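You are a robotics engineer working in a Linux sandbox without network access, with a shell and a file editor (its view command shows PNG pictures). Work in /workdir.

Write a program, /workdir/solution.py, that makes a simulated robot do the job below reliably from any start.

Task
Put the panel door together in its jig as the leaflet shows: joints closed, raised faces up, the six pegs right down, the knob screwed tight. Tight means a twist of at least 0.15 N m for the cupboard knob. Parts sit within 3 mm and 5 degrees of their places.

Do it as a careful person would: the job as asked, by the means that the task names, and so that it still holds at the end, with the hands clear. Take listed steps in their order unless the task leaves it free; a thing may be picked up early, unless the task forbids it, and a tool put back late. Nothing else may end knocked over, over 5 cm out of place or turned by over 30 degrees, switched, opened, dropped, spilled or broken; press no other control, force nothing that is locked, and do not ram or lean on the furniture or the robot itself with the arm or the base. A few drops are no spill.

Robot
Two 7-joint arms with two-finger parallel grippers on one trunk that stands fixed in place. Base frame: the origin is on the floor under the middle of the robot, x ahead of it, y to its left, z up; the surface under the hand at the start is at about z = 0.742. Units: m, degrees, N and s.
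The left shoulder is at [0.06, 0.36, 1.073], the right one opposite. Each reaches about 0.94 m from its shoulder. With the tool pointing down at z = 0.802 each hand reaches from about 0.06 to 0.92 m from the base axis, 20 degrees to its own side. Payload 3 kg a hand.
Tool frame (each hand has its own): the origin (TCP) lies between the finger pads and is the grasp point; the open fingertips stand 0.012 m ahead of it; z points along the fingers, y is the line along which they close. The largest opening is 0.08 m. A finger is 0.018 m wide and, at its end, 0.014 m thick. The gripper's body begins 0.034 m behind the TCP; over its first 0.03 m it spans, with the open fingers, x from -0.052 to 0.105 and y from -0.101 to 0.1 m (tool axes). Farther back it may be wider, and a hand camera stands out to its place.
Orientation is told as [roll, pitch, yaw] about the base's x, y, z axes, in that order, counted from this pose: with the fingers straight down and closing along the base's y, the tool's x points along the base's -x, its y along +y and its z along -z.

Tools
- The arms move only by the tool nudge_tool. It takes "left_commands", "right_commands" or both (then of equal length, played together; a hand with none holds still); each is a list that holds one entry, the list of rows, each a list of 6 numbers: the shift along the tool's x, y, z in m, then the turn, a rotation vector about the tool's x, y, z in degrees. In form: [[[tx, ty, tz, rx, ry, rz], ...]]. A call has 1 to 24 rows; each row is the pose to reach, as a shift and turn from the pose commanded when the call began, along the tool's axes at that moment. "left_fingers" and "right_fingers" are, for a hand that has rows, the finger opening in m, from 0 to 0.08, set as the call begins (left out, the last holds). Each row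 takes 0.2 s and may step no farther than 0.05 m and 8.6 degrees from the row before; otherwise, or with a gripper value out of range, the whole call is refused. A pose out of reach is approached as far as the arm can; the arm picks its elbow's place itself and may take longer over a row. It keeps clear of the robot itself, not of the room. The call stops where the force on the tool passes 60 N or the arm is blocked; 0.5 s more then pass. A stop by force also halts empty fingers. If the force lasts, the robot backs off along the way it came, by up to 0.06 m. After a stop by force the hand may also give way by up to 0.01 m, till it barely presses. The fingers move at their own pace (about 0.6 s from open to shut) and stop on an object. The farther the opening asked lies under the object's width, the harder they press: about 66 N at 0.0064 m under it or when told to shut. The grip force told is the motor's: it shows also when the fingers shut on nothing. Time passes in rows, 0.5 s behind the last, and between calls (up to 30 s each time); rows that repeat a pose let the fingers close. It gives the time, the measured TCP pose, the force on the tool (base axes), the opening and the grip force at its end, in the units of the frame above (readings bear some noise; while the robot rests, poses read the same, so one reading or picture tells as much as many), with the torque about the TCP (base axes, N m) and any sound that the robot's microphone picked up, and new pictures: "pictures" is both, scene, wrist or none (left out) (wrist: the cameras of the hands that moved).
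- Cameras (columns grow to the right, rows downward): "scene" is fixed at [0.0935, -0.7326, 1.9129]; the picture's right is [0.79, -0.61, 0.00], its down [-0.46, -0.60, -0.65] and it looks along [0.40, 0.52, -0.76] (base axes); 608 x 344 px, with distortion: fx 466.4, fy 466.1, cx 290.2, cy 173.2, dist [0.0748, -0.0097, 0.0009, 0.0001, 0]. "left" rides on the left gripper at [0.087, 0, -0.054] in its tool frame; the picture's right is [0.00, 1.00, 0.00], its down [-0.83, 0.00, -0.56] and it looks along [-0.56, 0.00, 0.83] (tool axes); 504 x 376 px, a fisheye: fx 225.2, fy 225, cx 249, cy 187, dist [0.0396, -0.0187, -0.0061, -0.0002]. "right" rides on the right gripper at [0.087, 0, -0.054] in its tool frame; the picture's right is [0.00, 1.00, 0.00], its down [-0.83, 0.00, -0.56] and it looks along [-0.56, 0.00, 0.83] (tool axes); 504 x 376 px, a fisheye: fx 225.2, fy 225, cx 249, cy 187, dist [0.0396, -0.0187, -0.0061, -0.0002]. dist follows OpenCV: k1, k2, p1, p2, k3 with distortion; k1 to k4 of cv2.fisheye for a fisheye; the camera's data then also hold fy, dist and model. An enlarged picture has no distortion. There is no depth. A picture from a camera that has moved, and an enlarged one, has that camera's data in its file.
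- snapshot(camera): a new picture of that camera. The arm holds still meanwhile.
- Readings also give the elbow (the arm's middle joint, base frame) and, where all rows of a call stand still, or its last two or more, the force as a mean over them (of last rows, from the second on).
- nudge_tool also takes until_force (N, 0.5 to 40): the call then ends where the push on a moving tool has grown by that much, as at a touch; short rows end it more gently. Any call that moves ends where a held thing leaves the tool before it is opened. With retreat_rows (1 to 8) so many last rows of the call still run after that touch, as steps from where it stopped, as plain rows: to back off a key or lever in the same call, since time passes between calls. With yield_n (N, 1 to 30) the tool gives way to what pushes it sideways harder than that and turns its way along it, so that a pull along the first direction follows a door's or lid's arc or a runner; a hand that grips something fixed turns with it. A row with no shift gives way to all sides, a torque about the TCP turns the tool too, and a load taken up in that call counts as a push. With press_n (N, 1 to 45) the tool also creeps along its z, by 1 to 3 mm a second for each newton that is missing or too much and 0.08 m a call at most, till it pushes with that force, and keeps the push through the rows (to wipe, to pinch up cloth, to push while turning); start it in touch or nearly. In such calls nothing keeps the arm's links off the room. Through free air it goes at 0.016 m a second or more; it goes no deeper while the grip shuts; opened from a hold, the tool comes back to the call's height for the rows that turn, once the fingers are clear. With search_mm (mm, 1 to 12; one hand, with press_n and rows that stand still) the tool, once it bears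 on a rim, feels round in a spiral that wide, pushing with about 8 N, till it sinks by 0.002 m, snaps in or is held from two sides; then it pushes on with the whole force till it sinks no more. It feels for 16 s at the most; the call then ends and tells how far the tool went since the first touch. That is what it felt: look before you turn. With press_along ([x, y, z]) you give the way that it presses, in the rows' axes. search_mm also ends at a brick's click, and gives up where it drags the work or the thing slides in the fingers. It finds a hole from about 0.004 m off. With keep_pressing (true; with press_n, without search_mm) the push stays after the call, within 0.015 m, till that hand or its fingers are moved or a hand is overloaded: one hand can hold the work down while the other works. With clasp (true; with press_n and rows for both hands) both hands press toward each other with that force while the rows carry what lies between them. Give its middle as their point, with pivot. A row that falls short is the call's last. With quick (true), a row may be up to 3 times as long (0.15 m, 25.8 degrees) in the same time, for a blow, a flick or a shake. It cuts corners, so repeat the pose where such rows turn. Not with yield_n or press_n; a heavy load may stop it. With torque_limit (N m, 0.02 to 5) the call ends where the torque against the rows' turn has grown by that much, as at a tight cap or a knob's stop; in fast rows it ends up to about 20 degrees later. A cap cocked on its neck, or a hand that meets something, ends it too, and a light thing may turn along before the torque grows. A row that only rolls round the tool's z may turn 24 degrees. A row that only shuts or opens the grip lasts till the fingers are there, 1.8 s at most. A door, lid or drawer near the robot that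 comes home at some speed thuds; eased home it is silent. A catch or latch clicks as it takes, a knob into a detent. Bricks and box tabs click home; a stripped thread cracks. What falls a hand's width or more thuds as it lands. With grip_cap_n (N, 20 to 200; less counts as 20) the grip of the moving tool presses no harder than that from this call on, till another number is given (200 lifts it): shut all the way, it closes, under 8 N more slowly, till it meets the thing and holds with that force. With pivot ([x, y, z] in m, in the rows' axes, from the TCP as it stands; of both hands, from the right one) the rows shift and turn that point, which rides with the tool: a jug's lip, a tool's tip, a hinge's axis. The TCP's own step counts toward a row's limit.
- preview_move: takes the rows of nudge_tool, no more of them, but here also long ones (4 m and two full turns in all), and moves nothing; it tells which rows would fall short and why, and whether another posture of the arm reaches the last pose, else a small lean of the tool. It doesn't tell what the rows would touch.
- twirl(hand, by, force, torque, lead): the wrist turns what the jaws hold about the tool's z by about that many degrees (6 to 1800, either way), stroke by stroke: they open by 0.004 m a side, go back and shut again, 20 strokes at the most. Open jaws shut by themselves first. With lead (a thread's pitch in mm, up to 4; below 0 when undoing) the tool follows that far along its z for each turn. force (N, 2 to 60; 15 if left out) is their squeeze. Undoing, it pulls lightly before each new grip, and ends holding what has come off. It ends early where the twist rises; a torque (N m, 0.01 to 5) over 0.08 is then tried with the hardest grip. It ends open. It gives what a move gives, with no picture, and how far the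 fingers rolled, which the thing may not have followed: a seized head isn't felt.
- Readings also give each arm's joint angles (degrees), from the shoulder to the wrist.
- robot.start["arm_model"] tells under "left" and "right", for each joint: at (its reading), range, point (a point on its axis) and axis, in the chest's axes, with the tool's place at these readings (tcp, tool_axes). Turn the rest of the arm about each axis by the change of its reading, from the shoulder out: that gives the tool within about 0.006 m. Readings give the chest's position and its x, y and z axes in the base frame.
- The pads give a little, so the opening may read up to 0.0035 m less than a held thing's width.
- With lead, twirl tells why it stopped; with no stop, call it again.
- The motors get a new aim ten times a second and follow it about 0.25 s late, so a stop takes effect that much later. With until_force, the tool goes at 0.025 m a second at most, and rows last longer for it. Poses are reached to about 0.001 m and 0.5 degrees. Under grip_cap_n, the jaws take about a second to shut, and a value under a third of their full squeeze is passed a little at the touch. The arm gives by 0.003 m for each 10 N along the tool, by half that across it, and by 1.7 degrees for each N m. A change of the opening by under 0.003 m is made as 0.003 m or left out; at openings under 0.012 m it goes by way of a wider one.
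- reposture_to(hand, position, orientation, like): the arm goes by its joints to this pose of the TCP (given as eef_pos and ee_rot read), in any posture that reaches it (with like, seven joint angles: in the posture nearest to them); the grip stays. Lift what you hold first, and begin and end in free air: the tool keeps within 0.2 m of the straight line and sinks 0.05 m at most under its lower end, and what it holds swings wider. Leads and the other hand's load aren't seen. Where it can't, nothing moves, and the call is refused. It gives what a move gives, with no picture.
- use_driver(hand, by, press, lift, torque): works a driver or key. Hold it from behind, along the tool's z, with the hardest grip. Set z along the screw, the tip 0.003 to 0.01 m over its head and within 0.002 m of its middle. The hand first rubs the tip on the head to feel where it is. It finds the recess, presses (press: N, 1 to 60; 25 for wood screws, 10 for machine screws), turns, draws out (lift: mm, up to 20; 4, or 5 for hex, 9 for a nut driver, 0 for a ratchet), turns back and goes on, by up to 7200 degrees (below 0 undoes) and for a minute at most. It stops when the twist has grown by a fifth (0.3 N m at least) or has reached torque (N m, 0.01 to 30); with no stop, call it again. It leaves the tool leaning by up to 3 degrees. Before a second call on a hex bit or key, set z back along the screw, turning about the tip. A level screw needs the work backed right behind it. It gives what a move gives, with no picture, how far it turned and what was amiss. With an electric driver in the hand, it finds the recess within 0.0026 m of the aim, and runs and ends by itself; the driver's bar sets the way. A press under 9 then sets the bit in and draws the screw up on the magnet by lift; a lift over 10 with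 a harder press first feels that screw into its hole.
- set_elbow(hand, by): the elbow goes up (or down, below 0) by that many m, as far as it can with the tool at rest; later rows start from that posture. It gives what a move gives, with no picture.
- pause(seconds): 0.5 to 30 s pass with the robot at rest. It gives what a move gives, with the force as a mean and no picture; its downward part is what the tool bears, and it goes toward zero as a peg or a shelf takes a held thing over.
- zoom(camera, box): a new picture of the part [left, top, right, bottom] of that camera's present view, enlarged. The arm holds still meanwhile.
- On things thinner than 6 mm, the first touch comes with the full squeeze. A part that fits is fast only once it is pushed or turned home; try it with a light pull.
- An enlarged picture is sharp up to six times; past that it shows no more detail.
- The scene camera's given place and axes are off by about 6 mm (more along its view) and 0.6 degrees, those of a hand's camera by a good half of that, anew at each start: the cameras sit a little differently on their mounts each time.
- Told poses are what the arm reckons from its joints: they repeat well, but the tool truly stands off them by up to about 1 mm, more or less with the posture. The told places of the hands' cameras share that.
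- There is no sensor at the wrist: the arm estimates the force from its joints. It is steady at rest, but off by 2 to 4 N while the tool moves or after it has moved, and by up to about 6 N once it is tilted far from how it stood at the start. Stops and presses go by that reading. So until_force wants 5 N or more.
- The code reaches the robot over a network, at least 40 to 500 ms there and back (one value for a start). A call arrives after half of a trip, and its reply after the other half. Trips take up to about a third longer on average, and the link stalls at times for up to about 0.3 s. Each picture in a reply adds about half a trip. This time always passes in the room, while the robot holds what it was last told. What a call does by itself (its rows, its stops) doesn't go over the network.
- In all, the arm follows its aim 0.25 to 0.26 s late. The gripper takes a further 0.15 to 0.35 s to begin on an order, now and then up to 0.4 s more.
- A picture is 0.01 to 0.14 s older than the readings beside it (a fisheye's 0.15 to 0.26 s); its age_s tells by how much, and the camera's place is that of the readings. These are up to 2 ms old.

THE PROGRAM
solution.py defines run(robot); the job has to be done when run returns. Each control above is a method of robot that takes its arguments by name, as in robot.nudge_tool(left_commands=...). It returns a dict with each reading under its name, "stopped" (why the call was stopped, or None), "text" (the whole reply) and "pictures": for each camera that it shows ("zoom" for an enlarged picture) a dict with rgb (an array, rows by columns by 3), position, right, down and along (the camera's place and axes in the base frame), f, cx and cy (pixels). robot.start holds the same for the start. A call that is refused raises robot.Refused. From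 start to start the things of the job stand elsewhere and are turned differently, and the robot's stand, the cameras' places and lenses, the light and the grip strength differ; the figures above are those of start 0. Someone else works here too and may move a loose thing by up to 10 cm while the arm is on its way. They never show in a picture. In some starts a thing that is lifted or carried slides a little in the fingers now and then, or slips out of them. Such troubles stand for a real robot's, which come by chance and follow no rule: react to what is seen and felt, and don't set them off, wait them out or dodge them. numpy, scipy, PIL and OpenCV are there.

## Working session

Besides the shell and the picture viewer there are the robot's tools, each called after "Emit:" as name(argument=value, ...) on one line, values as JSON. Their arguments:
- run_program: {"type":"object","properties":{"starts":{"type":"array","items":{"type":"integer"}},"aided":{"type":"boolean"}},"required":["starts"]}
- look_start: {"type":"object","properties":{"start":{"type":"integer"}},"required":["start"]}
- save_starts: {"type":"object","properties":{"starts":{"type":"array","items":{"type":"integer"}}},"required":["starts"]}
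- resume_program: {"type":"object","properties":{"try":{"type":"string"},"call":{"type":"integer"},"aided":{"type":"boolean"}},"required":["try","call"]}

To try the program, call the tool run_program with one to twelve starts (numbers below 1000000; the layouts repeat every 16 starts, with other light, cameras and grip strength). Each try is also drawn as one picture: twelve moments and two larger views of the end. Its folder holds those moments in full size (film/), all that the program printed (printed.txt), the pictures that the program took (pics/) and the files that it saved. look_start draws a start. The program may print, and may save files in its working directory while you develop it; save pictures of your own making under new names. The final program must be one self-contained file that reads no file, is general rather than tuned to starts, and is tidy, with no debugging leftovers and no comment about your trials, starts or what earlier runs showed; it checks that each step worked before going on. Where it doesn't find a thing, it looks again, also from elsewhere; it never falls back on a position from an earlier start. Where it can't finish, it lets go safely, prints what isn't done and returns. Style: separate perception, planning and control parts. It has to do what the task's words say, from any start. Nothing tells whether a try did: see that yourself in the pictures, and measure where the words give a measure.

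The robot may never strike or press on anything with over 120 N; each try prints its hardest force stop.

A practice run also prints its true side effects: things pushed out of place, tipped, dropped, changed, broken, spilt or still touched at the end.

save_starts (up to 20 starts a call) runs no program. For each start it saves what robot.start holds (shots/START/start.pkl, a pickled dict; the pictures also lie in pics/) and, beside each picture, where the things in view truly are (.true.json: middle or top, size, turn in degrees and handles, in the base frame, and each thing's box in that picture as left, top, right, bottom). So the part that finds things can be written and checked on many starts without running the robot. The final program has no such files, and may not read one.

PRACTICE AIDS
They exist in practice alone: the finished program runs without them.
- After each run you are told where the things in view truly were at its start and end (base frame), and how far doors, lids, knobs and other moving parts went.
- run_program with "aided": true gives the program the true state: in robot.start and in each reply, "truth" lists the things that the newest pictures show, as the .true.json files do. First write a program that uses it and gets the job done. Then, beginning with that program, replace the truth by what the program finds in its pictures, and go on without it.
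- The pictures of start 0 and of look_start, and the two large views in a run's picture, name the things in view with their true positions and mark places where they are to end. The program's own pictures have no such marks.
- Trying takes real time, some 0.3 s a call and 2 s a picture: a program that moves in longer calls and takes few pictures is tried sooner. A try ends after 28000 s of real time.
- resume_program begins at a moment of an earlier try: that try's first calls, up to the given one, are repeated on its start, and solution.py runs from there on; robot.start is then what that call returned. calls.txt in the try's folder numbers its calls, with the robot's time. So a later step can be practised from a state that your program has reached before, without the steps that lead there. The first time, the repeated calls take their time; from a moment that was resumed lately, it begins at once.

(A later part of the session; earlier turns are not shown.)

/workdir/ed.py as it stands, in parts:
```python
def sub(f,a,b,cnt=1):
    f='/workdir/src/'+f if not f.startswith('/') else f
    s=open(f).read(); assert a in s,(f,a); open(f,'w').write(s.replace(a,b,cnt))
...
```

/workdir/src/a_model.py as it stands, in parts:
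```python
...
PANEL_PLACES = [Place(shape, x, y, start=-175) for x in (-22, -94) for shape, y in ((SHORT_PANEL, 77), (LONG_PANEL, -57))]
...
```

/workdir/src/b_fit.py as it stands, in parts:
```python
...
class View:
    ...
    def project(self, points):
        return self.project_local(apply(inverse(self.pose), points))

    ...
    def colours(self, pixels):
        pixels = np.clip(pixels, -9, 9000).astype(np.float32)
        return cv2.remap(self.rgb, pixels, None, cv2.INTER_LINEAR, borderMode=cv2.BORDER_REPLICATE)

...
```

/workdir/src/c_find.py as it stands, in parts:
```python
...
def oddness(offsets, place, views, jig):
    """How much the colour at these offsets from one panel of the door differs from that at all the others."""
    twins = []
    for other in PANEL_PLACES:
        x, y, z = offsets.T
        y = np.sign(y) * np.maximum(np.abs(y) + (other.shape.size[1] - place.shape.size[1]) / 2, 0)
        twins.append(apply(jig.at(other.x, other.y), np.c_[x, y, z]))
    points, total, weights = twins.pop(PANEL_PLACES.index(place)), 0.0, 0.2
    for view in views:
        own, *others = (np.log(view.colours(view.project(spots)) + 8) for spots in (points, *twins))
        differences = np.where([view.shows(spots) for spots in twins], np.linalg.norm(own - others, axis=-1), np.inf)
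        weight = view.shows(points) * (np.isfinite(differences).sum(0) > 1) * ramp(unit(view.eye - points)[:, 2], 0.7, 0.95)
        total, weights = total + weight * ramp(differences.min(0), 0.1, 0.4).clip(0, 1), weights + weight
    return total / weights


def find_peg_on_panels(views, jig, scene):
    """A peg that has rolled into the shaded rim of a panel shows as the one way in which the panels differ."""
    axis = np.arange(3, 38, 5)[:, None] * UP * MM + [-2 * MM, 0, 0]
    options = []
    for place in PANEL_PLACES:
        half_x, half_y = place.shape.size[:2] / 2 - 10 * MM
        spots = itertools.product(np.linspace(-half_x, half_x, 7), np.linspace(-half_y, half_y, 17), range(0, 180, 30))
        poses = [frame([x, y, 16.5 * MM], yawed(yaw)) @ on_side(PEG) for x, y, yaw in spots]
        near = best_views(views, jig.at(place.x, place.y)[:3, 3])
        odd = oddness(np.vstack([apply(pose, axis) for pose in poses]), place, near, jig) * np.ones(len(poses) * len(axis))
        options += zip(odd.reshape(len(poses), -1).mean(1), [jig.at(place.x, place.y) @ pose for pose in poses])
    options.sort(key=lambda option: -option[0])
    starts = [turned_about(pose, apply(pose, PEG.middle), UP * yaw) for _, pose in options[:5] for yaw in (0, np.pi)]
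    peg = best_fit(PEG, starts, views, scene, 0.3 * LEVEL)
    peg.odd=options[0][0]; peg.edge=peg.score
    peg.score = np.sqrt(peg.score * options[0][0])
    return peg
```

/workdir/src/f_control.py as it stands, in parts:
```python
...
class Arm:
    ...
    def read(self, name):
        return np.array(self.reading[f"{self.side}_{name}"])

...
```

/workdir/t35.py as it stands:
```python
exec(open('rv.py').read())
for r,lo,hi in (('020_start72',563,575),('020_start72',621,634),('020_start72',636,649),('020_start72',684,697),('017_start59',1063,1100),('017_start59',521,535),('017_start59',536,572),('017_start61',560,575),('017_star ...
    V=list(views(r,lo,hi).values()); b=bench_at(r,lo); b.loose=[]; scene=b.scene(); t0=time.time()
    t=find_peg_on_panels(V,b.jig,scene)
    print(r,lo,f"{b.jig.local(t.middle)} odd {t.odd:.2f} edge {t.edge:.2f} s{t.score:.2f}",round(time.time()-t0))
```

```bash
cd /workdir && cat src/e_plan.py
```

```text
# ======================================================================================
# Planning
# ======================================================================================

HOVER = 0.10
RUN_UP = 4 * MM
SPARES = (7 * MM, 3.5 * MM)
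ORBIT = ((-70, 32, 0), (0, 48, 18), (0, 8, -17), (70, 32, 0), (140, 32, 0))
BUILD_AREA = Shape("build area", [(-234, 0, -182, 182, 0, 50)])

Grasp = namedtuple("Grasp", "pose width cost")
Transfer = namedtuple("Transfer", "thing reach grasp opening goal")
Push = namedtuple("Push", "thing reach start opening direction length")


class Solid:
    """The boxes of some things in the base frame."""

    def __init__(self, things):
        self.centres = np.concatenate([apply(t.pose, t.shape.boxes.mean(2)) for t in things])
        self.halves = np.concatenate([np.diff(t.shape.boxes) / 2 * t.pose[:3, :3].T for t in things])

    def gap(self, other):
        return self.gaps(other).min()

    def gaps(self, other):
        """For each box, the gap to the other solid along the best separating axis; below 0 where they overlap."""
        a, b = np.broadcast_arrays(self.halves[:, None], other.halves[None])
        crossed = np.cross(unit(a)[:, :, :, None], unit(b)[:, :, None]).reshape(*a.shape[:2], 9, 3)
        halves = np.concatenate([a, b], 2)
        axes = unit(np.concatenate([halves, crossed + 1e-6], 2))
        apart = np.abs(axes @ (self.centres[:, None] - other.centres[None])[..., None])[..., 0]
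        return (apart - np.abs(axes @ halves.swapaxes(2, 3)).sum(3)).max(2).min(1)


class Room:
    """Tells where the hand fits between the things on the bench, apart from those that it works on.

    The fingertips may come close to the floor, which is all that lies lower than these.
    """

    def __init__(self, bench, *without):
        self.solid = Solid([bench.jig.board, bench.jig.table, *bench.scene(*without)])
        tops = self.solid.centres[:, 2] + np.abs(self.solid.halves[..., 2]).sum(1)
        self.floor = tops < max([bench.jig.level] + [thing.middle[2] for thing in without[:1]]) + MM
        self.headroom = bench.jig.level + 0.14

    def fits(self, tool, opening, margin):
        fingers, body = Solid([Thing(fingers_shape(opening), tool)]), Solid([Thing(HAND_BODY, tool)])
        return ((self.solid.gaps(fingers) > np.where(self.floor, 0.5 * MM, margin)).all()
                and self.solid.gap(body) > margin + 2 * MM)

    def admits(self, tool, opening, margin):
        """Whether the hand can come down to this pose from above."""
        return all(self.fits(backed_off(tool, distance * MM), opening, margin) for distance in (0, 25, 60))


def backed_off(tool, distance):
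    """The tool moved up, as steeply as it can be while staying astride what it has between its fingers."""
    return shifted(tool, square_to(UP, tool[:3, 1]) * distance)


def pointing_down(yaw, lean=0.0):
    """A tool orientation; lean swings the fingertips away from the camera's side."""
    return yawed(yaw) @ turn([0, -lean * DEG, 0]) @ POINTING_DOWN


def fingertip_drop(rotation):
    """How far the lowest corner of a fingertip lies under the TCP."""
    return FINGER_HALF_WIDTH * abs(rotation[2, 0]) - FINGERTIP * rotation[2, 2]


class Reach:
    """Which tool poses one arm takes with ease, with its elbow up."""

    def __init__(self, side, start):
        model = start["arm_model"][side]
        points = np.array(model["point"])
        self.side = side
        self.sign = 1 if side == "left" else -1
        self.shoulder = points[0] + start["chest position"]
        self.upper_arm, self.forearm = np.linalg.norm(points[[3, 4]] - points[[0, 3]], axis=1)
        hand = model["tcp"] - points[5]
        self.hand_length = abs(hand @ model["axis"][6])
        self.wrist_offset = np.sqrt(hand @ hand - self.hand_length ** 2)
        self.roll_middle = np.mean(model["range"][6]) * -np.sign(hand @ model["axis"][6])

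    def bearing(self, point):
        return heading(point - self.shoulder)

    def posture(self, tool):
        """Stretch of the arm (1 is straight), bend of the wrist, and its roll from mid-range."""
        axis = tool[:3, 2]
        flange = tool[:3, 3] - self.hand_length * axis - self.shoulder
        outward = square_to(flange, axis)
        wrist = flange - self.wrist_offset * outward
        span = np.linalg.norm(wrist)
        cosine = (self.forearm ** 2 + span ** 2 - self.upper_arm ** 2) / (2 * self.forearm * span)
        bend = angle_between(wrist / span, axis) - np.arccos(min(cosine, 1)) / DEG
        roll = heading(-outward @ tool[:3, :2])
        return span / (self.upper_arm + self.forearm), bend, wrapped(roll - self.roll_middle)

    def strain(self, tool):
        """0 for an easy pose, more near the arm's limits, and infinite beyond them."""
        stretch, bend, roll = self.posture(tool)
        strains = [ramp(stretch, 0.92, 0.985), ramp(stretch, 0.42, 0.32), ramp(bend, 15, -10), ramp(abs(roll), 110, 156)]
        return 2 * sum(np.square(strains)) if max(strains) < 1 else np.inf

    def between(self, start, goal):
        """Poses on the straight way to the goal, turning the way round that the wrist can."""
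        swings = [swing(-UP, pose[:3, 2]) for pose in (start, goal)]
        yaws = [heading(turn(-tilt) @ -pose[:3, 0]) for tilt, pose in zip(swings, (start, goal))]
        expected = np.diff([self.posture(pose)[2] + self.bearing(pose[:3, 3]) for pose in (start, goal)])[0]
        yaw = expected + wrapped(yaws[1] - yaws[0] - expected)
        shift, tilt = goal[:3, 3] - start[:3, 3], swings[1] - swings[0]
        count = int(max(np.linalg.norm(shift) / 0.04, (abs(yaw) + np.linalg.norm(tilt) / DEG) / 7.5)) + 1
        return [frame(start[:3, 3] + part * shift, turn(swings[0] + part * tilt) @ pointing_down(yaws[0] + part * yaw))
                for part in np.arange(1, count + 1) / count]


def plan_route(reach, start, goal, room, opening, load=None):
    """Up, across and down again, no higher than needed; load is a thing posed in the tool frame."""
    lowest = min(max(start[2, 3], goal[2, 3]), room.headroom if room else np.inf)
    for rise in np.array([0, 15, 30, 50, 80, 130, 200]) * MM:
        height = lowest + rise
        first, last = (shifted(pose, UP * max(height - pose[2, 3], 0)) for pose in (start, goal))
        across = reach.between(first, last)
        halfway = [shifted(b, (a - b)[:3, 3] / 2) for a, b in zip([first] + across, across)]
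        poses = across + halfway
        if room is None or all(room.fits(pose, opening, 8 * MM) for pose in poses) and not (
                load and room.solid.gap(Solid([Thing(load.shape, pose @ load.pose) for pose in poses])) < 10 * MM):
            break
    up = reach.between(start, first) + [first] if height > start[2, 3] + 3 * MM else []
    down = [last] + reach.between(last, goal) if height > goal[2, 3] + 3 * MM else [goal]
    return up + across + down


def grasp_at(point, closing, down, lean, width, cost):
    sideways = np.cross(closing, down)
    return Grasp(frame(point, turn(-closing * lean * DEG) @ np.array([sideways, closing, down]).T), width, cost)


def flat_grasps(shape):
    """Grasps across the width of a part that lies on a face, in the part's frame."""
    room = min(np.diff(shape.boxes[0])[:, 0] @ shape.along / 2 - 14 * MM, 45 * MM)
    options = itertools.product((1, -1), (0, 10, -10, 20, -20, -30, -40), np.linspace(-room, room, 7), (3, 6))
    for flip, lean, offset, clearance in options:
        point = shape.along * offset + UP * (clearance * MM + fingertip_drop(pointing_down(0, lean)))
        cost = abs(lean) / 20 + abs(offset) / (30 * MM) + clearance / 3
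        yield grasp_at(point, flip * shape.across, -UP, lean, shape.size @ shape.across, cost)


def edgewise_grasps(thing):
    """Grasps across the thickness of a flat part that stands on a long edge."""
    shape = thing.shape
    down = shape.across * -np.sign(thing.pose[2, :3] @ shape.across)
    for flip, lean, offset in itertools.product((1, -1), (0, 15, -15), (0, 20, -20)):
        point = shape.middle - down * (shape.size @ shape.across / 2 + 2 * MM) + shape.along * offset * MM
        yield grasp_at(point, flip * UP, down, lean, shape.boxes[0, 2, 1], (abs(lean) + abs(offset)) / 20)


def upright_grasps(shape, leans=(0, 10, -10, 20, -20, -30, -40)):
    height = 34 * MM if shape is PEG else 21 * MM
    for yaw, lean in itertools.product(range(0, 360, 15), leans):
        yield grasp_at(UP * height, yawed(yaw)[:, 1], -UP, lean, shape.size[0], abs(lean) / 20)


def toppled_grasps(thing):
    """Grasps of a peg or knob on its side; those that are well aslant can also stand it up."""
    shape, up = thing.shape, thing.pose[2, :3]
    across = unit(np.cross(up, UP))
    heights = (33, 27, 20, 13) if shape is PEG else (20,)
    grasps = [grasp_at(UP * height * MM, flip * across, -UP, lean, shape.size[0], abs(lean) / 40 + (heights[0] - height) / 6)
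              for height in heights for flip in (1, -1) for lean in range(-100, 101, 5 if height > 20 or shape is KNOB else 10)]
    if shape is PEG:
        grasps += [grasp_at(shape.middle + across * offset * MM, flip * UP, -up, 0, shape.height, 5 + abs(offset) / 5)
                   for flip in (1, -1) for offset in (0, 3, -3, 6, -6)]
    for grasp in grasps:
        tool = thing.pose @ grasp.pose
        for clearance in (1, 3.5, 6) if grasp.width == PEG.height else (1,) if tool[2, 2] < -0.5 else ():
            too_low = fingertip_drop(tool[:3, :3]) + clearance * MM - (tool[2, 3] - thing.cloud[:, 2].min())
            yield Grasp(grasp.pose @ frame([0, 0, min(too_low / tool[2, 2], 0)]), grasp.width, grasp.cost + clearance)


def grasps_of(thing):
    if thing.shape in TURNED:
        return list(toppled_grasps(thing) if thing.toppled else upright_grasps(thing.shape))
    return list(edgewise_grasps(thing) if thing.toppled else flat_grasps(thing.shape))


def alike(shape, pose):
    """The poses, turned about the vertical, in which the shape looks the same as in this one."""
    step = 360 if pose[2, 2] < 0.99 else 30 if shape in TURNED else 180 if shape.reversible else 360
    return [pose @ frame(rotation=yawed(yaw)) for yaw in range(0, 360, step)]


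def holds(bench, reaches, thing, grasps, room, spare):
    """The ways to take the thing with this much to spare beside it: (cost, reach, grasp)."""
    for reach, grasp in itertools.product(reaches, grasps_of(thing) if grasps is None else grasps):
        tool = thing.pose @ grasp.pose
        cost = grasp.cost + reach.strain(tool) + np.linalg.norm(tool[:3, 3] - reach.shoulder) + 0.1 * reaches.index(reach)
        cost += sum(2 * np.exp(-np.square((tool - hold) * [3, 3, 3, 60]).sum()) for hold in bench.failed_holds)
        if cost < np.inf and room.admits(tool, grasp.width + 2 * spare, 0.5 * spare):
            yield cost, reach, grasp


def hemmed_in(bench, reaches, thing, *without):
    return not any(holds(bench, reaches, thing, None, Room(bench, thing, *without), SPARES[-1]))


def plan_transfer(bench, reaches, thing, goals, grasps=None, without=()):
    """The easiest way for one hand to take the thing and set it in one of the goal poses, or None."""
    room = Room(bench, thing, *without)
    goals = [pose for goal in goals for pose in alike(thing.shape, goal)]
    for spare in SPARES:
        options = []
        for (cost, reach, grasp), goal in itertools.product(holds(bench, reaches, thing, grasps, room, spare), goals):
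            change = (goal - thing.pose) @ grasp.pose
            cost += 3 * np.linalg.norm(change[:3, 3]) + 0.2 * np.linalg.norm(change[:3, 0]) + 10 * goal[2, 3]
            options.append((cost, Transfer(thing, reach, grasp, grasp.width + 2 * spare, goal)))
        least, best = np.inf, None
        for cost, transfer in sorted(options, key=lambda option: option[0]):
            if cost < least:
                target = transfer.goal @ transfer.grasp.pose
                cost += transfer.reach.strain(target)
                if cost < least and room.admits(target, transfer.opening, 0.5 * spare):
                    least, best = cost, transfer
        if best:
            return best
    return None


def tipping(thing):
    """The pose, over a spot, from which a part that is held on edge falls on its lower face."""
    shape = thing.shape
    width, thickness = shape.size @ shape.across, shape.boxes[0, 2, 1]
    lower = shape.across * -np.sign(thing.pose[2, :3] @ shape.across)
    return turned_about(frame(), lower * width / 2, np.cross(UP, lower) * (np.arctan2(width, thickness) - 6 * DEG))


def free_spots(bench, thing, near):
    """Lists of free poses outside the build area: the roomiest list first, and in each the nearest pose."""
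    jig, shape = bench.jig, thing.shape
    others, build_area = Solid(bench.scene(thing)), Solid([Thing(BUILD_AREA, jig.pose)])
    foot = np.array(list(itertools.product(*shape.boxes[0]))) * (
        [3, 3, 0] if shape in TURNED else shape.along + 3 * shape.across if thing.toppled else [0.8, 0.8, 0])
    grid = [jig.at(x, y, yaw=yaw) for x in range(-256, 30, 22) for y in range(-418, 419, 22)
            for yaw in ((0,) if shape in TURNED else (0, 45, 90, 135))]
    grid = [pose for pose in grid if jig.board.distance(apply(pose, foot)).max() < MM]
    grid.sort(key=lambda pose: np.linalg.norm(pose[:3, 3] - near))
    solids = [Solid([Thing(shape, pose)]) for pose in grid]
    gaps = [solid.gap(others) if solid.gap(build_area) > 0 else 0.0 for solid in solids]
    free = [[pose for pose, gap in zip(grid, gaps) if gap > elbow_room * MM] for elbow_room in (35, 20, 6)]
    return [poses[:12] + poses[12::1 + len(poses) // 20] for poses in free]


def free_holder_holes(bench):
    holes = [bench.jig.at(*hole) for hole in HOLDER_HOLES]
    return [hole for hole in holes if all(thing.distance(apply(hole, [PEG.middle]))[0] > 8 * MM for thing in bench.loose)]


def parking_poses(bench, thing, near):
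    """Lists of poses in which the thing can be let go out of the way, the most desirable list first."""
    tiers = free_spots(bench, thing, near)
    turns = [frame(rotation=yawed(yaw)) for yaw in range(0, 360, 45 if thing.shape in TURNED else 180)]
    if thing.shape not in TURNED:
        ways = [shifted(tipping(thing), UP * rise * MM) for rise in (0, 6, 12, 18)] if thing.toppled else [frame()]
        return [[spot @ yaw @ way for spot in spots for yaw in turns] for way in ways for spots in tiers]
    as_it_lies = shifted(thing.pose, -np.array([*thing.middle[:2], thing.cloud[:, 2].min()]))
    kinds = [[frame()], [yaw @ as_it_lies for yaw in turns if thing.toppled]]
    lists = [[spot @ way for spot in spots for way in ways] for spots in tiers for ways in kinds]
    return [free_holder_holes(bench)] * (thing.shape is PEG) + lists


def plan_parking(bench, reaches, thing):
    """How to set the thing aside, the right way up if that can be done; or None."""
    transfers = (plan_transfer(bench, reaches, thing, poses) for poses in parking_poses(bench, thing, thing.middle))
    return next(filter(None, transfers), None)


def plan_relay(bench, reaches, thing, goal, grasps):
    """How to bring the thing to a spot from where it can be taken to its goal; or None."""
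    half_way = (thing.middle + bench.jig.at(-250, 0)[:3, 3]) / 2
    for pose in sum(parking_poses(bench, thing, half_way), [])[:400]:
        transfer = plan_transfer(bench, reaches, thing, [pose])
        if transfer and plan_transfer(bench, reaches, Thing(thing.shape, pose), [goal], grasps, [thing]):
            return transfer
    return None


def plan_clearing(bench, reaches, thing):
    """How to set aside the nearest neighbour of a thing that is hemmed in; or None."""
    gaps = {other: Solid([other]).gap(Solid([thing])) for other in bench.loose if other is not thing}
    transfers = (plan_parking(bench, reaches, other) for other in sorted(gaps, key=gaps.get) if gaps[other] < 30 * MM)
    return next(filter(None, transfers), None)


def plan_shove(bench, reaches, thing):
    """How to push a thing that is hemmed in to where the fingers get round it; or None."""
    others = Solid(bench.scene(thing))
    least_gap = min(others.gap(Solid([thing])), 3 * MM) - MM
    yaw = heading(thing.pose[:3, 2 if thing.toppled else 0])
    for length, way in itertools.product(np.array([25, 50, 75, 100]) * MM, (0, 90, 180, 270, 45, 135, 225, 315)):
        direction = yawed(yaw + way)[:, 0]
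        path = [Thing(thing.shape, shifted(thing.pose, direction * part)) for part in np.linspace(0, length, 5)]
        end = path[-1]
        if (bench.jig.ground(end.middle + 20 * MM * direction) == bench.jig.ground(thing.middle)
                and others.gap(Solid(path)) > least_gap and not hemmed_in(bench, reaches, end, thing)):
            push = plan_push(bench, reaches, thing, direction, length, 0.0)
            if push:
                return push
    return None


def pusher_opening(shape):
    """How far apart the fingertips are set to push this part."""
    return 0.0 if shape in RAILS else min(shape.size[1] - 54 * MM, WIDEST_OPENING)


def corridor(jig, place):
    """The space that a part and the fingers sweep as it is set down and brought home."""
    if place.shape in TURNED:
        return Solid([Thing(Shape("corridor", [(-22, 22, -22, 22, 20, 50)]), jig.at(place.x, place.y))])
    half_x, half_y = place.shape.size[:2] / 2 / MM
    fingers = pusher_opening(place.shape) / 2 / MM + 28
    boxes = [(place.start - half_x, place.x + half_x, place.y - half_y, place.y + half_y, 0, 50),
             (place.start - half_x - 24, place.start, place.y - fingers, place.y + fingers, 0, 50)]
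    if place.shape in RAILS:
        boxes.append((place.start - 30, place.start + 30, place.y - half_y - 24, place.y + half_y + 24, 0, 50))
    return Solid([Thing(Shape("corridor", boxes), jig.pose)])


def things_in_the_way(bench, place, thing):
    """The loose things that lie on the thing, or where it has to pass."""
    others, solid = [other for other in bench.loose if other is not thing], Solid([thing])
    on_top = [other for other in others if other.middle[2] > thing.middle[2] + 4 * MM and solid.gap(Solid([other])) < MM]
    return on_top + [other for other in others if corridor(bench.jig, place).gap(Solid([other])) < 4 * MM]


def plan_push(bench, reaches, thing, direction, length, opening):
    """How to push the thing this far with the fingertips; or None."""
    room, solid, options = Room(bench, thing), Solid([thing]), []
    behind = thing.middle + direction * (((thing.cloud - thing.middle) @ direction).min() - 40 * MM)
    for reach, flip, lean in itertools.product(reaches, (1, -1), (0, 8, 16, 24, -12, -24)):
        rotation = pointing_down(heading(direction * flip), lean * flip)
        start = frame([*behind[:2], thing.cloud[:, 2].min() + 3 * MM + fingertip_drop(rotation)], rotation)
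        for _ in range(4):
            start = shifted(start, direction * solid.gap(Solid([Thing(fingers_shape(opening), start)])))
        stroke = [shifted(start, direction * distance) for distance in np.linspace(-RUN_UP, length, 6)]
        cost = max(map(reach.strain, stroke)) + max(lean / 20, -lean / 5) + 0.5 * reaches.index(reach)
        if cost < np.inf and all(room.admits(pose, opening, 1.5 * MM) for pose in stroke):
            options.append((cost, Push(thing, reach, start, opening, direction, length)))
    return min(options, key=lambda option: option[0])[1] if options else None


def plan_press(bench, reaches, peg, seat, tool):
    """A reach and a pose, turned little from the tool's, with the shut fingertips on the seated peg; or None."""
    room, head, options = Room(bench, peg), apply(seat, UP * PEG.height), []
    for reach, yaw, lean in itertools.product(reaches, range(-180, 180, 30), (0, 15, -15, -30, -40)):
        rotation = pointing_down(heading(tool[:3, 1]) - 90 + yaw, lean)
        pose = frame(head - rotation @ [np.sign(lean) * FINGER_HALF_WIDTH, 0, FINGERTIP], rotation)
        cost = reach.strain(pose) + abs(lean) / 15 + abs(yaw) / 300 + 2 * reaches.index(reach)
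        if cost < np.inf and room.admits(pose, 0.0, 3 * MM):
            options.append((cost, reach, pose))
    return min(options, key=lambda option: option[0])[1:] if options else None


def viewpoint(lens, point, distance, yaw, slant, lean):
    """The tool pose that has its camera look at the point, slant degrees off the vertical."""
    rotation = pointing_down(yaw, lean)
    return frame(point - distance * pointing_down(yaw, slant)[:, 2] - rotation @ lens, rotation)


def plan_orbit(reach, lens, room, point):
    """Poses that see the point from all round, each as near to its slant as the arm manages."""
    for yaw, slant, lean in ORBIT:
        for more in (0, 8, -8, 16, -16):
            pose = viewpoint(lens, point, 0.2, reach.bearing(point) - reach.sign * yaw, slant + more, lean + more)
            if reach.strain(pose) < 3 and room.fits(pose, WIDEST_OPENING, 20 * MM):
                yield pose
                break


def plan_look(reach, lens, room, point, distance, slant, yaws):
    """A pose from which the arm sees the point, as nearly at this slant as it can; or None."""
    for more, yaw in itertools.product(range(0, 45, 8), yaws):
        pose = viewpoint(lens, point, distance, yaw, slant + more, min(slant + more - 22, 20))
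        if slant + more < 56 and reach.strain(pose) < 1.5 and (room is None or room.fits(pose, WIDEST_OPENING, 20 * MM)):
            return pose
    return None
```

```bash
cd /workdir && cat src/d_bench.py src/f_control.py
```

```text
# ======================================================================================
# Perception: keeping track of the work
# ======================================================================================

HALF_TURN = frame(rotation=yawed(180))


def find_jig(views, level):
    """The jig, from the stile that lies in it with its slot toward the robot; None if unseen."""
    stiles = [stile for stile in find_plain_parts(views, level, [HINGE_STILE]) if stile.pose[0, 0] > 0.5]
    for stile in sorted(stiles, key=lambda stile: -stile.middle[0]):
        rival = best_fit(KNOB_STILE, [stile.pose], views, [], LEVEL)
        if stile.score > rival.score:
            return Jig(stile.pose @ inverse(HINGE_POSE))
    return None


def calibrate(camera, target, views):
    """Finds how the camera sits from views all round a flat-lying part; tells how well that went."""
    results = []
    for offset in ((0, 0), (3, 3), (-3, 3), (3, -3), (-3, -3)):
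        thing = Thing(target.shape, target.pose)
        camera.correction = np.array([*offset, 0, 0, 0, 0]) * MM
        fit([thing], views, [], 0.3 * LEVEL, (10 * MM, 8 * MM, 6 * MM), camera)
        fit([thing], views, [], LEVEL, (4 * MM, 3 * MM, 2 * MM, MM, MM), camera)
        scores = [support(thing, [view], []) or 0.0 for view in views]
        results.append(((np.mean(scores) + min(scores)) / 2, camera.correction))
    score, camera.correction = max(results, key=lambda result: result[0])
    return score


def groove_evidence(rail, views, scene):
    """Above 0 if the views show the rail's one groove where its pose has it, below 0 if opposite."""
    evidence = 0.0
    for view, side in itertools.product(views, (-1, 1)):
        face = apply(rail.pose, np.array([[(x, 18 * side, z) for x in range(-50, 51, 5)]
                                          for z in (17, 16, 15, 12, 11, 10)]) * MM)
        facing = unit(view.eye - face[-1]) @ rail.pose[:3, 1] * side
        pixels = view.project(face)
        seen = (facing > 0.5) & (np.linalg.norm(pixels[0] - pixels[-1], axis=1) > 5)
        seen &= view.shows(face[-1], [other for other in scene if other is not rail]) & view.contains(pixels[0])
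        if seen.sum() > 8:
            brightness = view.colours(pixels[:, seen]).mean((1, 2))
            evidence -= side * np.clip((0.93 - brightness[3:].mean() / brightness[:3].mean()) / 0.07, -1, 1)
    return evidence


class Bench:
    """What is known of the work: the jig, the loose parts and the parts that are in their places."""

    def __init__(self, jig):
        self.jig = jig
        self.hinge = Thing(HINGE_STILE, jig.pose @ HINGE_POSE)
        self.leaflet = Thing(LEAFLET_BOUNDS, jig.pose @ LEAFLET_POSE)
        self.loose = []
        self.fitted = {}
        self.failed_holds = []
        self.searched = []
        self.tries = Counter()

    def scene(self, *without):
        things = [*self.jig.fixtures, self.leaflet, self.hinge, *self.fitted.values(), *self.loose]
        return [thing for thing in things if thing not in without]

    def open_places(self):
        """The places still to be filled in the leaflet's first unfinished step."""
        steps = ([place for place in step if place not in self.fitted] for step in LEAFLET_STEPS)
        return next(filter(None, steps), [])

    def missing(self):
        needed = Counter(place.shape for place in PLACES if place not in self.fitted)
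        return list((needed - Counter(thing.shape for thing in self.loose)).elements())

    def refit_jig(self, views):
        fit([self.hinge], best_views(views, self.hinge.middle, 12), [], LEVEL, np.array([10, 8, 5, 3, 2, 1]) * MM)
        self.jig = Jig(self.hinge.pose @ inverse(HINGE_POSE))
        return support(self.hinge, views, []) or 0.0

    def find_leaflet(self, views):
        poses = [self.jig.at(0, y) @ LEAFLET_POSE for y in sorted(range(-96, 97, 12), key=abs)]
        leaflet = best_fit(LEAFLET, poses, [view for view in views if view.fisheye], [], FLAT)
        if leaflet.score > 0.4:
            self.leaflet = leaflet

    def refine_camera(self, camera, views):
        """Improves the camera's calibration with all parts that lie flat."""
        things = [Thing(thing.shape, thing.pose) for thing in [self.hinge, *self.loose]
                  if thing.shape not in TURNED and thing.tilt < 0.1]
        fit(things, [view for view in views if view.camera is camera], things, LEVEL, np.array([4, 3, 2, 1, 1]) * MM, camera)

    def refit(self, thing, views, *held):
        """Measures a thing again where it is thought to be; tells whether it is there."""
        trial = Thing(thing.shape, thing.pose)
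        scene = self.scene(thing) + list(held)
        fit([trial], views, scene, FLAT, (5 * MM, 3 * MM, 2 * MM, MM))
        thing.score = support(trial, views, scene) or 0.0
        if thing.score > LIKELY:
            thing.pose = trial.pose
        return thing.score > LIKELY

    def stile_of(self, place):
        return self.hinge if place.x > 0 else self.fitted[STILE_PLACE]

    def seat(self, place):
        """The place of a peg or knob, as it lies on its stile."""
        origin = HINGE_POSE[0, 3] / MM if place.x > 0 else STILE_PLACE.x
        return self.stile_of(place).pose @ frame(np.array([place.x - origin, place.y, place.z]) * MM)

    def refit_height(self, thing, place, views):
        """Measures how high a peg or knob stands over its seat; None if it is not there."""
        starts = [shifted(self.seat(place), UP * height * MM) for height in (0, 4, 8)]
        seen = best_fit(thing.shape, starts, views, self.scene(thing), FREE * [0.01, 0.01, 1, 0, 0, 0])
        if seen.score < LIKELY:
            return None
        thing.pose = seen.pose
        return (seen.pose - self.seat(place))[2, 3]

    def follow_door(self, views):
        """Once it is pegged the door slides as a whole; tells whether both its stiles were made out."""
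        stile = self.fitted[STILE_PLACE]
        starts = [stile.pose @ frame([x * MM, y * MM, 0]) for x in (0, -7, 7) for y in (0, -7, 7)]
        seen = best_fit(KNOB_STILE, starts, views, self.scene(stile), FLAT)
        if seen.score < LIKELY:
            return False
        door = Jig(seen.pose @ frame([-STILE_PLACE.x * MM, 0, 0]))
        self.hinge.pose = door.pose @ HINGE_POSE
        for place, thing in self.fitted.items():
            thing.pose = door.at(place.x, place.y, place.z, place.yaw)
        return self.refit(stile, views) and self.refit(self.hinge, views)

    def follow_board(self, views):
        """The board may slide under a push, and takes all that lies on it along."""
        if self.refit(self.hinge, views):
            jig = Jig(self.hinge.pose @ inverse(HINGE_POSE))
            for thing in [*self.loose, *self.fitted.values()]:
                thing.pose = jig.pose @ inverse(self.jig.pose) @ thing.pose
            self.jig = jig

    def in_plain_view(self, thing, view):
        steep = unit(view.eye - thing.middle)[2] > 0.62
        upper = thing.cloud[thing.cloud[:, 2] > thing.middle[2]]
        return steep and view.shows(upper, self.scene(thing)).mean() > 0.7

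    def check(self, views, *without):
        """Forgets the loose things that the views should show and don't, and gives them.

        A thing that was missed once, and then found at the same spot, is only hard to see.
        """
        gone = []
        for thing in self.loose:
            if thing not in without and all(np.linalg.norm(thing.middle - spot) > 5 * MM for spot in self.searched):
                showing = [view for view in views if self.in_plain_view(thing, view)]
                score = support(thing, showing, self.scene())
                if score is not None and score < 0.3 and not self.refit(thing, showing) and thing.score < 0.3:
                    gone.append(thing)
        self.loose = [thing for thing in self.loose if thing not in gone]
        self.searched += [thing.middle for thing in gone]
        return gone

    def poses_half_way(self, place):
        """The poses in which a part may have been left on its way into this place."""
        if place.shape not in TURNED:
            return [self.jig.at(x, place.y, yaw=place.yaw) for x in range(place.x, place.start, -9)]
        upright = [shifted(self.seat(place), UP * height * MM) for height in (0, 6, 13)]
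        return upright + [upright[-1] @ frame(rotation=yawed(yaw) @ turn([0, lean * DEG, 0]))
                          for yaw in range(0, 360, 30) for lean in (16, 33)]

    def find_half_way(self, views):
        """Looks for missing parts where they were being put in, since the door partly hides them there."""
        for place in self.open_places():
            if self.tries[place] and place.shape in self.missing():
                freedom = FREE if place.shape in TURNED else FLAT
                thing = best_fit(place.shape, self.poses_half_way(place), views, self.scene(), freedom)
                if thing.score > SURE and thing.pose[2, 3] > self.jig.level - 3 * MM and not overlaps(thing, self.loose):
                    thing.sides_known = True
                    self.loose.append(thing)

    def find_missing(self, views):
        self.find_half_way(views)
        self.loose += find_flat_parts(views, self.jig, [s for s in self.missing() if s not in TURNED], self.scene())
        self.loose += find_turned_parts(views, self.jig, [s for s in self.missing() if s in TURNED], self.scene())
        for thing in self.loose:
            self.find_groove(thing, views)

    def find_groove(self, rail, views):
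        if not rail.sides_known and rail.tilt < 45:
            evidence = groove_evidence(rail, views, self.scene())
            rail.sides_known = abs(evidence) > 0.7
            if evidence < 0:
                rail.pose = rail.pose @ HALF_TURN


def refit_in_hand(thing, tool, views, scene):
    """The held thing as it is seen. One camera cannot tell its distance, so it is taken to have slid downward."""
    freedom = np.kron(np.eye(2), yawed(heading(tool[:3, 1]) - 90)) * [0.1 * MM, 0.2 * MM, MM, DEG, 0, 0]
    seen = best_fit(thing.shape, [shifted(thing.pose, -UP * slide * MM) for slide in (0, 4, 8, -4)], views, scene, freedom)
    return seen if seen.score > SURE else thing


# ======================================================================================
# Control
# ======================================================================================

TOUCH = 9.0
RESTING_YAW = 10

Hold = namedtuple("Hold", "tool width opening")


class Setback(Exception):
    """A step did not go as planned; it is worth looking again and having another go."""

    def __init__(self, message, doubtful=None):
        super().__init__(message)
        self.doubtful = doubtful


class Unfinished(Exception):
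    """The job cannot be carried on."""


class Arm:
    """One arm with its gripper and its camera."""

    def __init__(self, robot, side):
        self.robot, self.side = robot, side
        self.reading = robot.start
        self.reach = Reach(side, robot.start)
        self.camera = Camera()
        self.lens = apply(inverse(self.pose), robot.start["pictures"][side]["position"])
        self.aside = frame(self.reach.shoulder + [0.36, 0.26 * self.reach.sign, -0.02], pointing_down(RESTING_YAW * self.reach.sign))
        self.aim = self.pose
        self.load = None
        self.hold = None
        self.cramped = False

    def read(self, name):
        return np.array(self.reading[f"{self.side}_{name}"])

    @property
    def pose(self):
        return frame(self.read("eef_pos"), Rotation.from_euler("xyz", self.read("ee_rot") * DEG).as_matrix() @ POINTING_DOWN)

    @property
    def opening(self):
        return float(self.read("gripper_width"))

    @property
    def joints(self):
        return self.read("joint angles")

    @property
    def held(self):
        return Thing(self.load.shape, self.pose @ self.load.pose)

    def above(self, goal):
        return (self.pose - goal)[2, 3]

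    def short_of(self, goal):
        return np.linalg.norm((goal - self.pose)[:3, 3])

    def askew_to(self, goal):
        return np.linalg.norm(turn_vector(self.pose[:3, :3].T @ goal[:3, :3])) / DEG

    def ask(self, control, **options):
        try:
            return control(**options)
        except self.robot.Refused as refusal:
            raise Setback(f"the {self.side} arm refused: {refusal}") from refusal

    def nudge(self, poses, opening=None, **options):
        """One call through these poses; tells whether it was stopped."""
        steps = [inverse(self.aim) @ pose for pose in poses]
        options[f"{self.side}_commands"] = [[np.r_[step[:3, 3], turn_vector(step[:3, :3]) / DEG].tolist() for step in steps]]
        if opening is not None:
            options[f"{self.side}_fingers"] = float(np.clip(opening, 0, WIDEST_OPENING))
        self.reading = self.ask(self.robot.nudge_tool, **options)
        stopped = bool(self.reading["stopped"])
        self.reckon_aim(None if stopped or "press_n" in options else poses[-1])
        if self.load and (self.opening < self.hold.width - 3 * MM or "left the tool" in self.reading["text"]):
            name, self.load = self.load.shape.name, None
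            raise Setback(f"the {name} slipped out of the fingers")
        return stopped

    def use(self, control, **options):
        """Calls one of the robot's other controls for this hand."""
        self.reading = self.ask(control, hand=self.side, **options)
        self.reckon_aim(None)

    def reckon_aim(self, asked):
        """Rows count from the pose last commanded, round which the readings scatter."""
        if asked is None or self.short_of(asked) > 5 * MM or self.askew_to(asked) > 1.5:
            self.aim = self.pose
        else:
            shift = 0.25 * (self.pose - asked)[:3, 3]
            twist = 0.25 * turn_vector(self.pose[:3, :3] @ asked[:3, :3].T)
            self.aim = shifted(turned_about(asked, asked[:3, 3], twist), shift)

    def follow(self, poses, opening=None):
        """Moves through free air."""
        for first in range(0, len(poses), 23):
            rows = poses[max(first - 1, 0):first + 23]
            if self.nudge(rows, opening) or self.short_of(rows[-1]) > 9 * MM or self.askew_to(rows[-1]) > 4:
                self.cramped = not self.reading["stopped"]
                raise Setback(f"the {self.side} arm did not get where it should: {self.reading['stopped'] or 'out of reach'}")

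    def glide(self, goal, opening=None):
        self.follow(self.reach.between(self.aim, goal), opening)

    def feel(self, goal, force=TOUCH):
        """Creeps toward the goal; tells whether it met that force on the way."""
        return self.nudge(self.reach.between(self.aim, goal), until_force=force)

    def step(self, offset):
        self.nudge(self.reach.between(self.aim, shifted(self.aim, offset)))

    def set_fingers(self, opening):
        self.nudge([self.aim] * 2, opening)

    def raise_elbow(self):
        """Rows let the elbow wander to one side, till the shoulder's joints are at their ends."""
        if abs(np.sin(self.joints[1:3] * DEG).prod()) > 0.24:
            self.use(self.robot.set_elbow, by=0.3)

    def unwind(self):
        """Goes aside by the joints, into the plain posture; the hand has to be well up in free air."""
        sign, bearing = self.reach.sign, self.reach.bearing(self.aside[:3, 3])
        like = [-sign * bearing, 0, 0, 130, 0, 50, RESTING_YAW - sign * bearing]
        self.use(self.robot.reposture_to, position=self.aside[:3, 3].tolist(), orientation=[0, 0, sign * RESTING_YAW],
                 like=[float(angle) for angle in like])

    def screw(self, pitch, torque):
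        """Gives what is between the fingers a clockwise turn, and takes the opened hand back the way it came.

        Tells whether the twist rose to that torque.
        """
        start, wrist = self.aim, self.joints[6]
        self.use(self.robot.twirl, by=360, lead=pitch / MM, torque=torque)
        tight = "torque asked" in (self.reading["stopped"] or "")
        rolled = (self.joints[6] - wrist) * self.reach.sign
        rolled += wrapped(heading(self.aim[:3, 1]) - heading(start[:3, 1]) - rolled)
        angles = np.linspace(rolled, 0, int(abs(rolled) / 7) + 2)
        self.follow([turned_about(start, start[:3, 3], UP * angle * DEG) for angle in angles], self.opening + 6 * MM)
        self.raise_elbow()
        return tight

    def press_down(self, force):
        self.nudge([self.aim] * 6, press_n=force, press_along=(-self.aim[2, :3]).tolist())

    def search_down(self, force, width):
        """Presses down and feels round for a hole."""
        self.nudge([self.aim] * 2, press_n=force, search_mm=width, press_along=(-self.aim[2, :3]).tolist())

    def look(self, point, radius):
        """The whole picture of the hand's camera, and an enlarged one of the ball round the point."""
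        wide = View(self.robot.snapshot(camera=self.side)["pictures"][self.side], self.camera, self.pose, self.opening)
        half = np.clip(wide.focal[0] * np.arctan(radius / np.linalg.norm(point - wide.eye)), 35, 150)
        centre = np.clip(wide.project(point), half + 1, wide.size - half - 1)
        picture = self.robot.zoom(camera=self.side, box=[int(edge) for edge in (*centre - half, *centre + half)])
        return [wide, View(picture["pictures"]["zoom"], self.camera, self.pose, self.opening)]


class Hands:
    """Both arms, one at work while the other waits at its side."""

    def __init__(self, robot):
        self.arms = [Arm(robot, side) for side in ("left", "right")]
        self.bench = None

    @property
    def arm(self):
        """The arm that moved last."""
        return self.arms[0]

    @property
    def reaches(self):
        return [arm.reach for arm in self.arms]

    @property
    def room(self):
        return self.bench and Room(self.bench)

    def travel(self, arm, goal, opening=None):
        route = plan_route(arm.reach, arm.aim, goal, self.room, max(arm.opening, opening or 0.0), arm.load)
        arm.follow(route + [goal], opening)
        arm.raise_elbow()

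    def withdraw(self):
        """Lifts the working hand off the work, and brings its arm into a good posture."""
        arm = self.arm
        arm.raise_elbow()
        arm.step(UP * 40 * MM)
        if arm.cramped and not arm.load:
            arm.cramped = False
            arm.step(UP * 0.1 + 0.1 * square_to(arm.reach.shoulder - arm.pose[:3, 3], UP))
            arm.unwind()

    def rest(self, arm):
        if arm.short_of(arm.aside) > 0.03:
            self.travel(arm, arm.aside)
            if abs(arm.joints[2]) > 50 or abs(arm.joints[4]) > 60:
                arm.unwind()

    def go(self, reach, goal, opening=None):
        """Brings the arm of this reach to the goal, and gives that arm."""
        self.arms.sort(key=lambda arm: arm.reach is not reach)
        self.rest(self.arms[1])
        self.travel(self.arm, goal, opening)
        return self.arm

    def look_at(self, point, distance, radius, slant=8, arms=None, yaws=None):
        """Views of the point by the first of the arms that can get one; none if neither can."""
        for arm in arms or self.arms:
            headings = yaws or [arm.reach.bearing(point) * share for share in (0.4, 1)]
            pose = plan_look(arm.reach, arm.lens, self.room, point, distance, slant, headings)
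            if pose is not None:
                return self.go(arm.reach, pose, WIDEST_OPENING).look(point, radius)
        return []

    def nearest_first(self, point):
        return sorted(self.arms, key=lambda arm: np.linalg.norm(point - arm.reach.shoulder))
```

```bash
cd /workdir && cat src/b_fit.py | sed -n 1,110p; grep -n "def ramp" -A4 src/a_model.py; cat ed.py; cat rv.py
```

```text
# ======================================================================================
# Perception: cameras, and fitting shapes to the edges in their pictures
# ======================================================================================

FREE = np.diag([10 * MM] * 3 + [15 * DEG] * 3)
LEVEL = FREE * [1, 1, 1, 0, 0, 1]
FLAT = FREE * [1, 1, 0, 0, 0, 1]
MOUNT_PLAY = np.array([3 * MM, 3 * MM, 6 * MM, 0.35 * DEG, 0.35 * DEG, 0.35 * DEG])


class Camera:
    """A hand camera: how it sits on its mount, against how it is said to sit."""

    def __init__(self):
        self.correction = np.zeros(6)


class View:
    """One picture, with the camera and the hand as they stood when it was taken."""

    def __init__(self, picture, camera, tool, opening):
        left, _, right = np.linalg.svd(np.array([picture[k] for k in ("right", "down", "along")], float).T)
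        self.told = frame(picture["position"], left @ right)
        self.camera = camera
        self.rgb = cv2.GaussianBlur(np.asarray(picture["rgb"], np.float32), (0, 0), 0.6)
        self.size = np.array(self.rgb.shape[1::-1])
        self.focal = np.array([picture["f"], picture.get("fy", picture["f"])], float)
        self.centre = np.array([picture["cx"], picture["cy"]], float) - 0.5
        self.fisheye = list(picture["dist"]) if picture.get("model") == "fisheye" else None
        self.hand = [Thing(fingers_shape(opening + 4 * MM), tool), Thing(PALM, tool)]

    @property
    def pose(self):
        return self.told @ frame(self.camera.correction[:3], turn(self.camera.correction[3:]))

    @property
    def eye(self):
        return apply(self.told, self.camera.correction[:3])

    def project(self, points):
        return self.project_local(apply(inverse(self.pose), points))

    def project_local(self, local):
        if self.fisheye is None:
            return local[..., :2] / np.maximum(local[..., 2:], 1e-4) * self.focal + self.centre
        radius = np.hypot(local[..., 0], local[..., 1]) + 1e-12
        theta = np.arctan2(radius, local[..., 2])
        bent = theta * np.polyval([*self.fisheye[::-1], 1], theta ** 2)
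        bent = np.where(theta < 1.05, bent, 5.0)
        return local[..., :2] * (bent / radius)[..., None] * self.focal + self.centre

    def colours(self, pixels):
        pixels = np.clip(pixels, -9, 9000).astype(np.float32)
        return cv2.remap(self.rgb, pixels, None, cv2.INTER_LINEAR, borderMode=cv2.BORDER_REPLICATE)

    def contains(self, pixels, border=3):
        return ((pixels > border) & (pixels < self.size - 1 - border)).all(-1)

    def shows(self, points, scene=()):
        """Which points are in the picture and hidden neither by the hand nor by the scene."""
        shown = self.contains(self.project(points))
        eye = self.eye
        for other, margin in [(part, 3 * MM) for part in self.hand] + [(thing, 0.0) for thing in scene]:
            offset = np.cross(unit(points - eye), other.middle - eye)
            test = np.flatnonzero(shown & (np.linalg.norm(offset, axis=1) < other.shape.radius + margin))
            if len(test):
                back = inverse(other.pose)
                shown[test] = ~other.shape.hides(apply(back, points[test]), apply(back, eye), margin)
        return shown


def contrast(change):
    """How striking a relative change of colour is; changes of hue count more than shading."""
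    shade = change.mean(-1, keepdims=True)
    return np.sqrt(shade[..., 0] ** 2 + 2 * ((change - shade) ** 2).sum(-1))


def saturated(strength, half=0.1):
    return strength ** 2 / (strength ** 2 + half ** 2)


class EdgeScan:
    """Scan lines laid across a thing's predicted edges in one view, and the edges on them."""

    BINS = np.arange(-12, 13)

    def __init__(self, view, thing, scene, reach):
        points, tangents, numbers = thing.shape.edges_from(apply(inverse(thing.pose), view.eye))
        points, tangents = apply(thing.pose, points), tangents @ thing.pose[:3, :3].T
        keep = view.shows(points, [other for other in scene if other is not thing])
        self.view, self.points, self.numbers = view, points[keep], numbers[keep]
        self.outline = self.numbers < thing.shape.outline_count
        if thing.toppled and thing.shape not in TURNED:
            self.outline = (np.abs(tangents[keep, 2]) < 0.5) & (self.points[:, 2] > thing.middle[2] + 7 * MM)
        self.sides = {number for number in set(self.numbers[self.outline]) if keep[numbers == number].mean() > 0.3}
        if keep.any():
            self._scan(tangents[keep], reach)

    def _scan(self, tangents, reach):
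        probes = self.view.project(self.points[:, None] + np.vstack([np.zeros(3), np.eye(3) * 1e-5]))
        pixels, slope = probes[:, 0], (probes[:, 1:] - probes[:, :1]) / 1e-5
        along = np.einsum("ni,nij->nj", tangents, slope)
        normals = unit(along)[:, ::-1] * [1, -1]
        gradient = np.einsum("nij,nj->ni", slope, normals)
        scale = np.linalg.norm(gradient, axis=1)
        step = np.maximum(reach * scale / 10, 0.7)
        grid = pixels[:, None] + self.BINS[:, None] * (step[:, None] * normals)[:, None]
        profile = sum(self.view.colours(grid + k * MM * along[:, None]) for k in (-1, -0.5, 0, 0.5, 1)) / 5
        before, after = profile[:, :-4] + profile[:, 1:-3], profile[:, 3:-1] + profile[:, 4:]
        strength = contrast((after - before) / (2 * profile.mean(1, keepdims=True) + 20))
77:def ramp(value, low, high):
78-    return np.clip((value - low) / (high - low), 0, 1)
79-
80-
81-def square_to(vector, axis):
def sub(f,a,b,cnt=1):
    f='/workdir/src/'+f if not f.startswith('/') else f
    s=open(f).read(); assert a in s,(f,a); open(f,'w').write(s.replace(a,b,cnt))
def between(f,a,b,new):
    f='/workdir/src/'+f if not f.startswith('/') else f
    s=open(f).read(); i=s.index(a); j=s.index(b,i) if b else len(s); open(f,'w').write(s[:i]+new+s[j:])
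A,B,C,D,E,F,G='a_model.py b_fit.py c_find.py d_bench.py e_plan.py f_control.py g_job.py'.split(); DEV='/workdir/dev.py'
exec(open('/workdir/off.py').read())
SH={x.name:x for x in (*STILES,*RAILS,*PANELS,*MUNTINS,*TURNED)}
def stream(f):
    with open(f,'rb') as fh:
        while True:
            try: yield pickle.load(fh)
            except EOFError: return
def rdir(r): return glob.glob(f'/workdir/runs/{r}*')[0]
def views(r,lo=0,hi=1e9):
    out={}
    for n,side,p,pose,op,corr in stream(rdir(r)+'/views.pkl'):
        if lo<=n<=hi:
            p['rgb']=cv2.imdecode(p['rgb'],1)[...,::-1]; c=Camera(); c.correction=corr; out[n]=View(p,c,pose,op); out[n].side=side
    return out
def states(r): return dict(stream(rdir(r)+'/states.pkl'))
def bench_at(r,n):
    S=states(r); st=S[max(k for k in S if k<=n)]
    def mk(d):
        t=Thing(SH[d[0]],d[1]); t.sides_known=d[2]; return t
    b=Bench(Jig(st['jig'])); b.hinge.pose=st['hinge']; b.loose=[mk(d) for d in st['loose']]; b.fitted={PLACES[i]:mk(d) for i,d in st['fitted'].items()}
    if st.get('leaflet',(0,))[0]: b.leaflet=Thing(LEAFLET,st['leaflet'][1])
    return b
ST=pickle.load(open('/workdir/shots/0/start.pkl','rb')); RS=[Reach(h,ST) for h in('left','right')]
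```

```bash
cd /workdir && python - <<'E'
exec(open('ed.py').read())
sub(C,"view.colours(view.project(spots)) + 8","view.colours(view.project(spots[None]))[0] + 8")
sub(C,".clip(0, 1), weights + weight",", weights + weight")
sub(C,"twins.pop(PANEL_PLACES.index(place)), 0.0, 0.2","twins.pop(PANEL_PLACES.index(place)), np.zeros(len(offsets)), 0.2")
sub(C," * np.ones(len(poses) * len(axis))","")
E
cat off.py | head -30; python t35.py
```

```text
import glob,pickle,time,sys
from PIL import Image
for f in sorted(glob.glob('/workdir/src/*.py')): exec(compile(open(f).read(),f,'exec'))
np.set_printoptions(precision=2,suppress=True,linewidth=170)
NAMES={'knob stile':(KNOB_STILE,90),'end rail':(END_RAIL,90),'lock rail':(LOCK_RAIL,90),'short raised panel':(SHORT_PANEL,90),'long raised panel':(LONG_PANEL,90),'short muntin':(SHORT_MUNTIN,90),'long muntin':(LONG_MUNTIN,90),'drawbore peg':(PEG,0)}
STARTS=[0,2,3,4,6,8,9,10,12,13,14,15]
def dataset(s):
    d=pickle.load(open(f'/workdir/data/{s}.pkl','rb')); cams={'left':Camera(),'right':Camera()}; V=[]
    for p in d['pics']:
        v=View(p,cams[p['hand']],frame(p['tcp'],Rotation.from_euler('xyz',p['rot'],degrees=True).as_matrix()@POINTING_DOWN),0.08); v.tag=p['tag']; v.side=p['hand']; V.append(v)
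    T=[]
    for t in d['truth']:
        sh,dy=NAMES[t['name']]; th=Thing(sh,frame([*t['centre'][:2],t['foot_top_z'][0]],yawed(t['yaw']+dy))); th.true=t; T.append(th)
    return d,cams,V,T
def draw(view,things,scene=None,sc=1):
    im=cv2.resize(view.rgb.clip(0,255).astype(np.uint8),None,fx=sc,fy=sc,interpolation=cv2.INTER_CUBIC)
    for t in things:
        s=EdgeScan(view,t,things if scene is None else scene,2*MM)
        for (u,v),o in zip((view.project(s.points)+.5)*sc-.5,s.outline): cv2.circle(im,(int(round(u)),int(round(v))),1,(0,255,255) if o else (255,0,255),-1)
    return im[::-1,::-1]
def sheet(ims,cols,out='/workdir/pics/m1.png'):
    w=max(i.shape[1] for i in ims);h=max(i.shape[0] for i in ims)
    W=Image.new('RGB',(w*cols,h*((len(ims)+cols-1)//cols)))
    for k,i in enumerate(ims): W.paste(Image.fromarray(np.ascontiguousarray(i)),(w*(k%cols),h*(k//cols)))
    W.save(out)
020_start72 563 [-75.2   91.36  19.98] odd 0.90 edge 0.55 s0.71 1
020_start72 621 [-108.27  -93.4    13.56] odd 0.18 edge 0.28 s0.23 1
020_start72 636 [-75.13  91.36  19.75] odd 0.84 edge 0.55 s0.68 1
020_start72 684 [-101.34 -107.63   19.52] odd 0.28 edge 0.45 s0.35 1
017_start59 1063 [  -3.12 -109.09   24.2 ] odd 0.85 edge 0.44 s0.61 1
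017_start59 521 [-110.28   65.31   19.51] odd 0.67 edge 0.46 s0.56 1
017_start59 536 [-74.89  89.04  20.42] odd 0.47 edge 0.54 s0.50 1
017_start61 560 [-11.29 -52.82  13.68] odd 0.92 edge 0.67 s0.78 1
017_start61 575 [-82.45  69.46  16.5 ] odd 0.90 edge 0.46 s0.65 1
017_start51 532 [-98.54  -9.29  19.2 ] odd 0.72 edge 0.55 s0.63 1
017_start51 546 [-103.48  104.58   21.39] odd 0.59 edge 0.44 s0.51 1
017_start52 480 [-77.39  88.55  14.26] odd 0.84 edge 0.27 s0.47 1
017_start52 494 [-84.61 -65.17  17.87] odd 0.89 edge 0.43 s0.62 1
020_start64 471 [-76.52 -22.17  19.62] odd 0.76 edge 0.35 s0.52 1
020_start66 450 [  0.3  -47.74  16.36] odd 0.70 edge 0.30 s0.46 1
020_start67 485 [ -3.76 -92.19  18.54] odd 0.62 edge 0.44 s0.52 1
```

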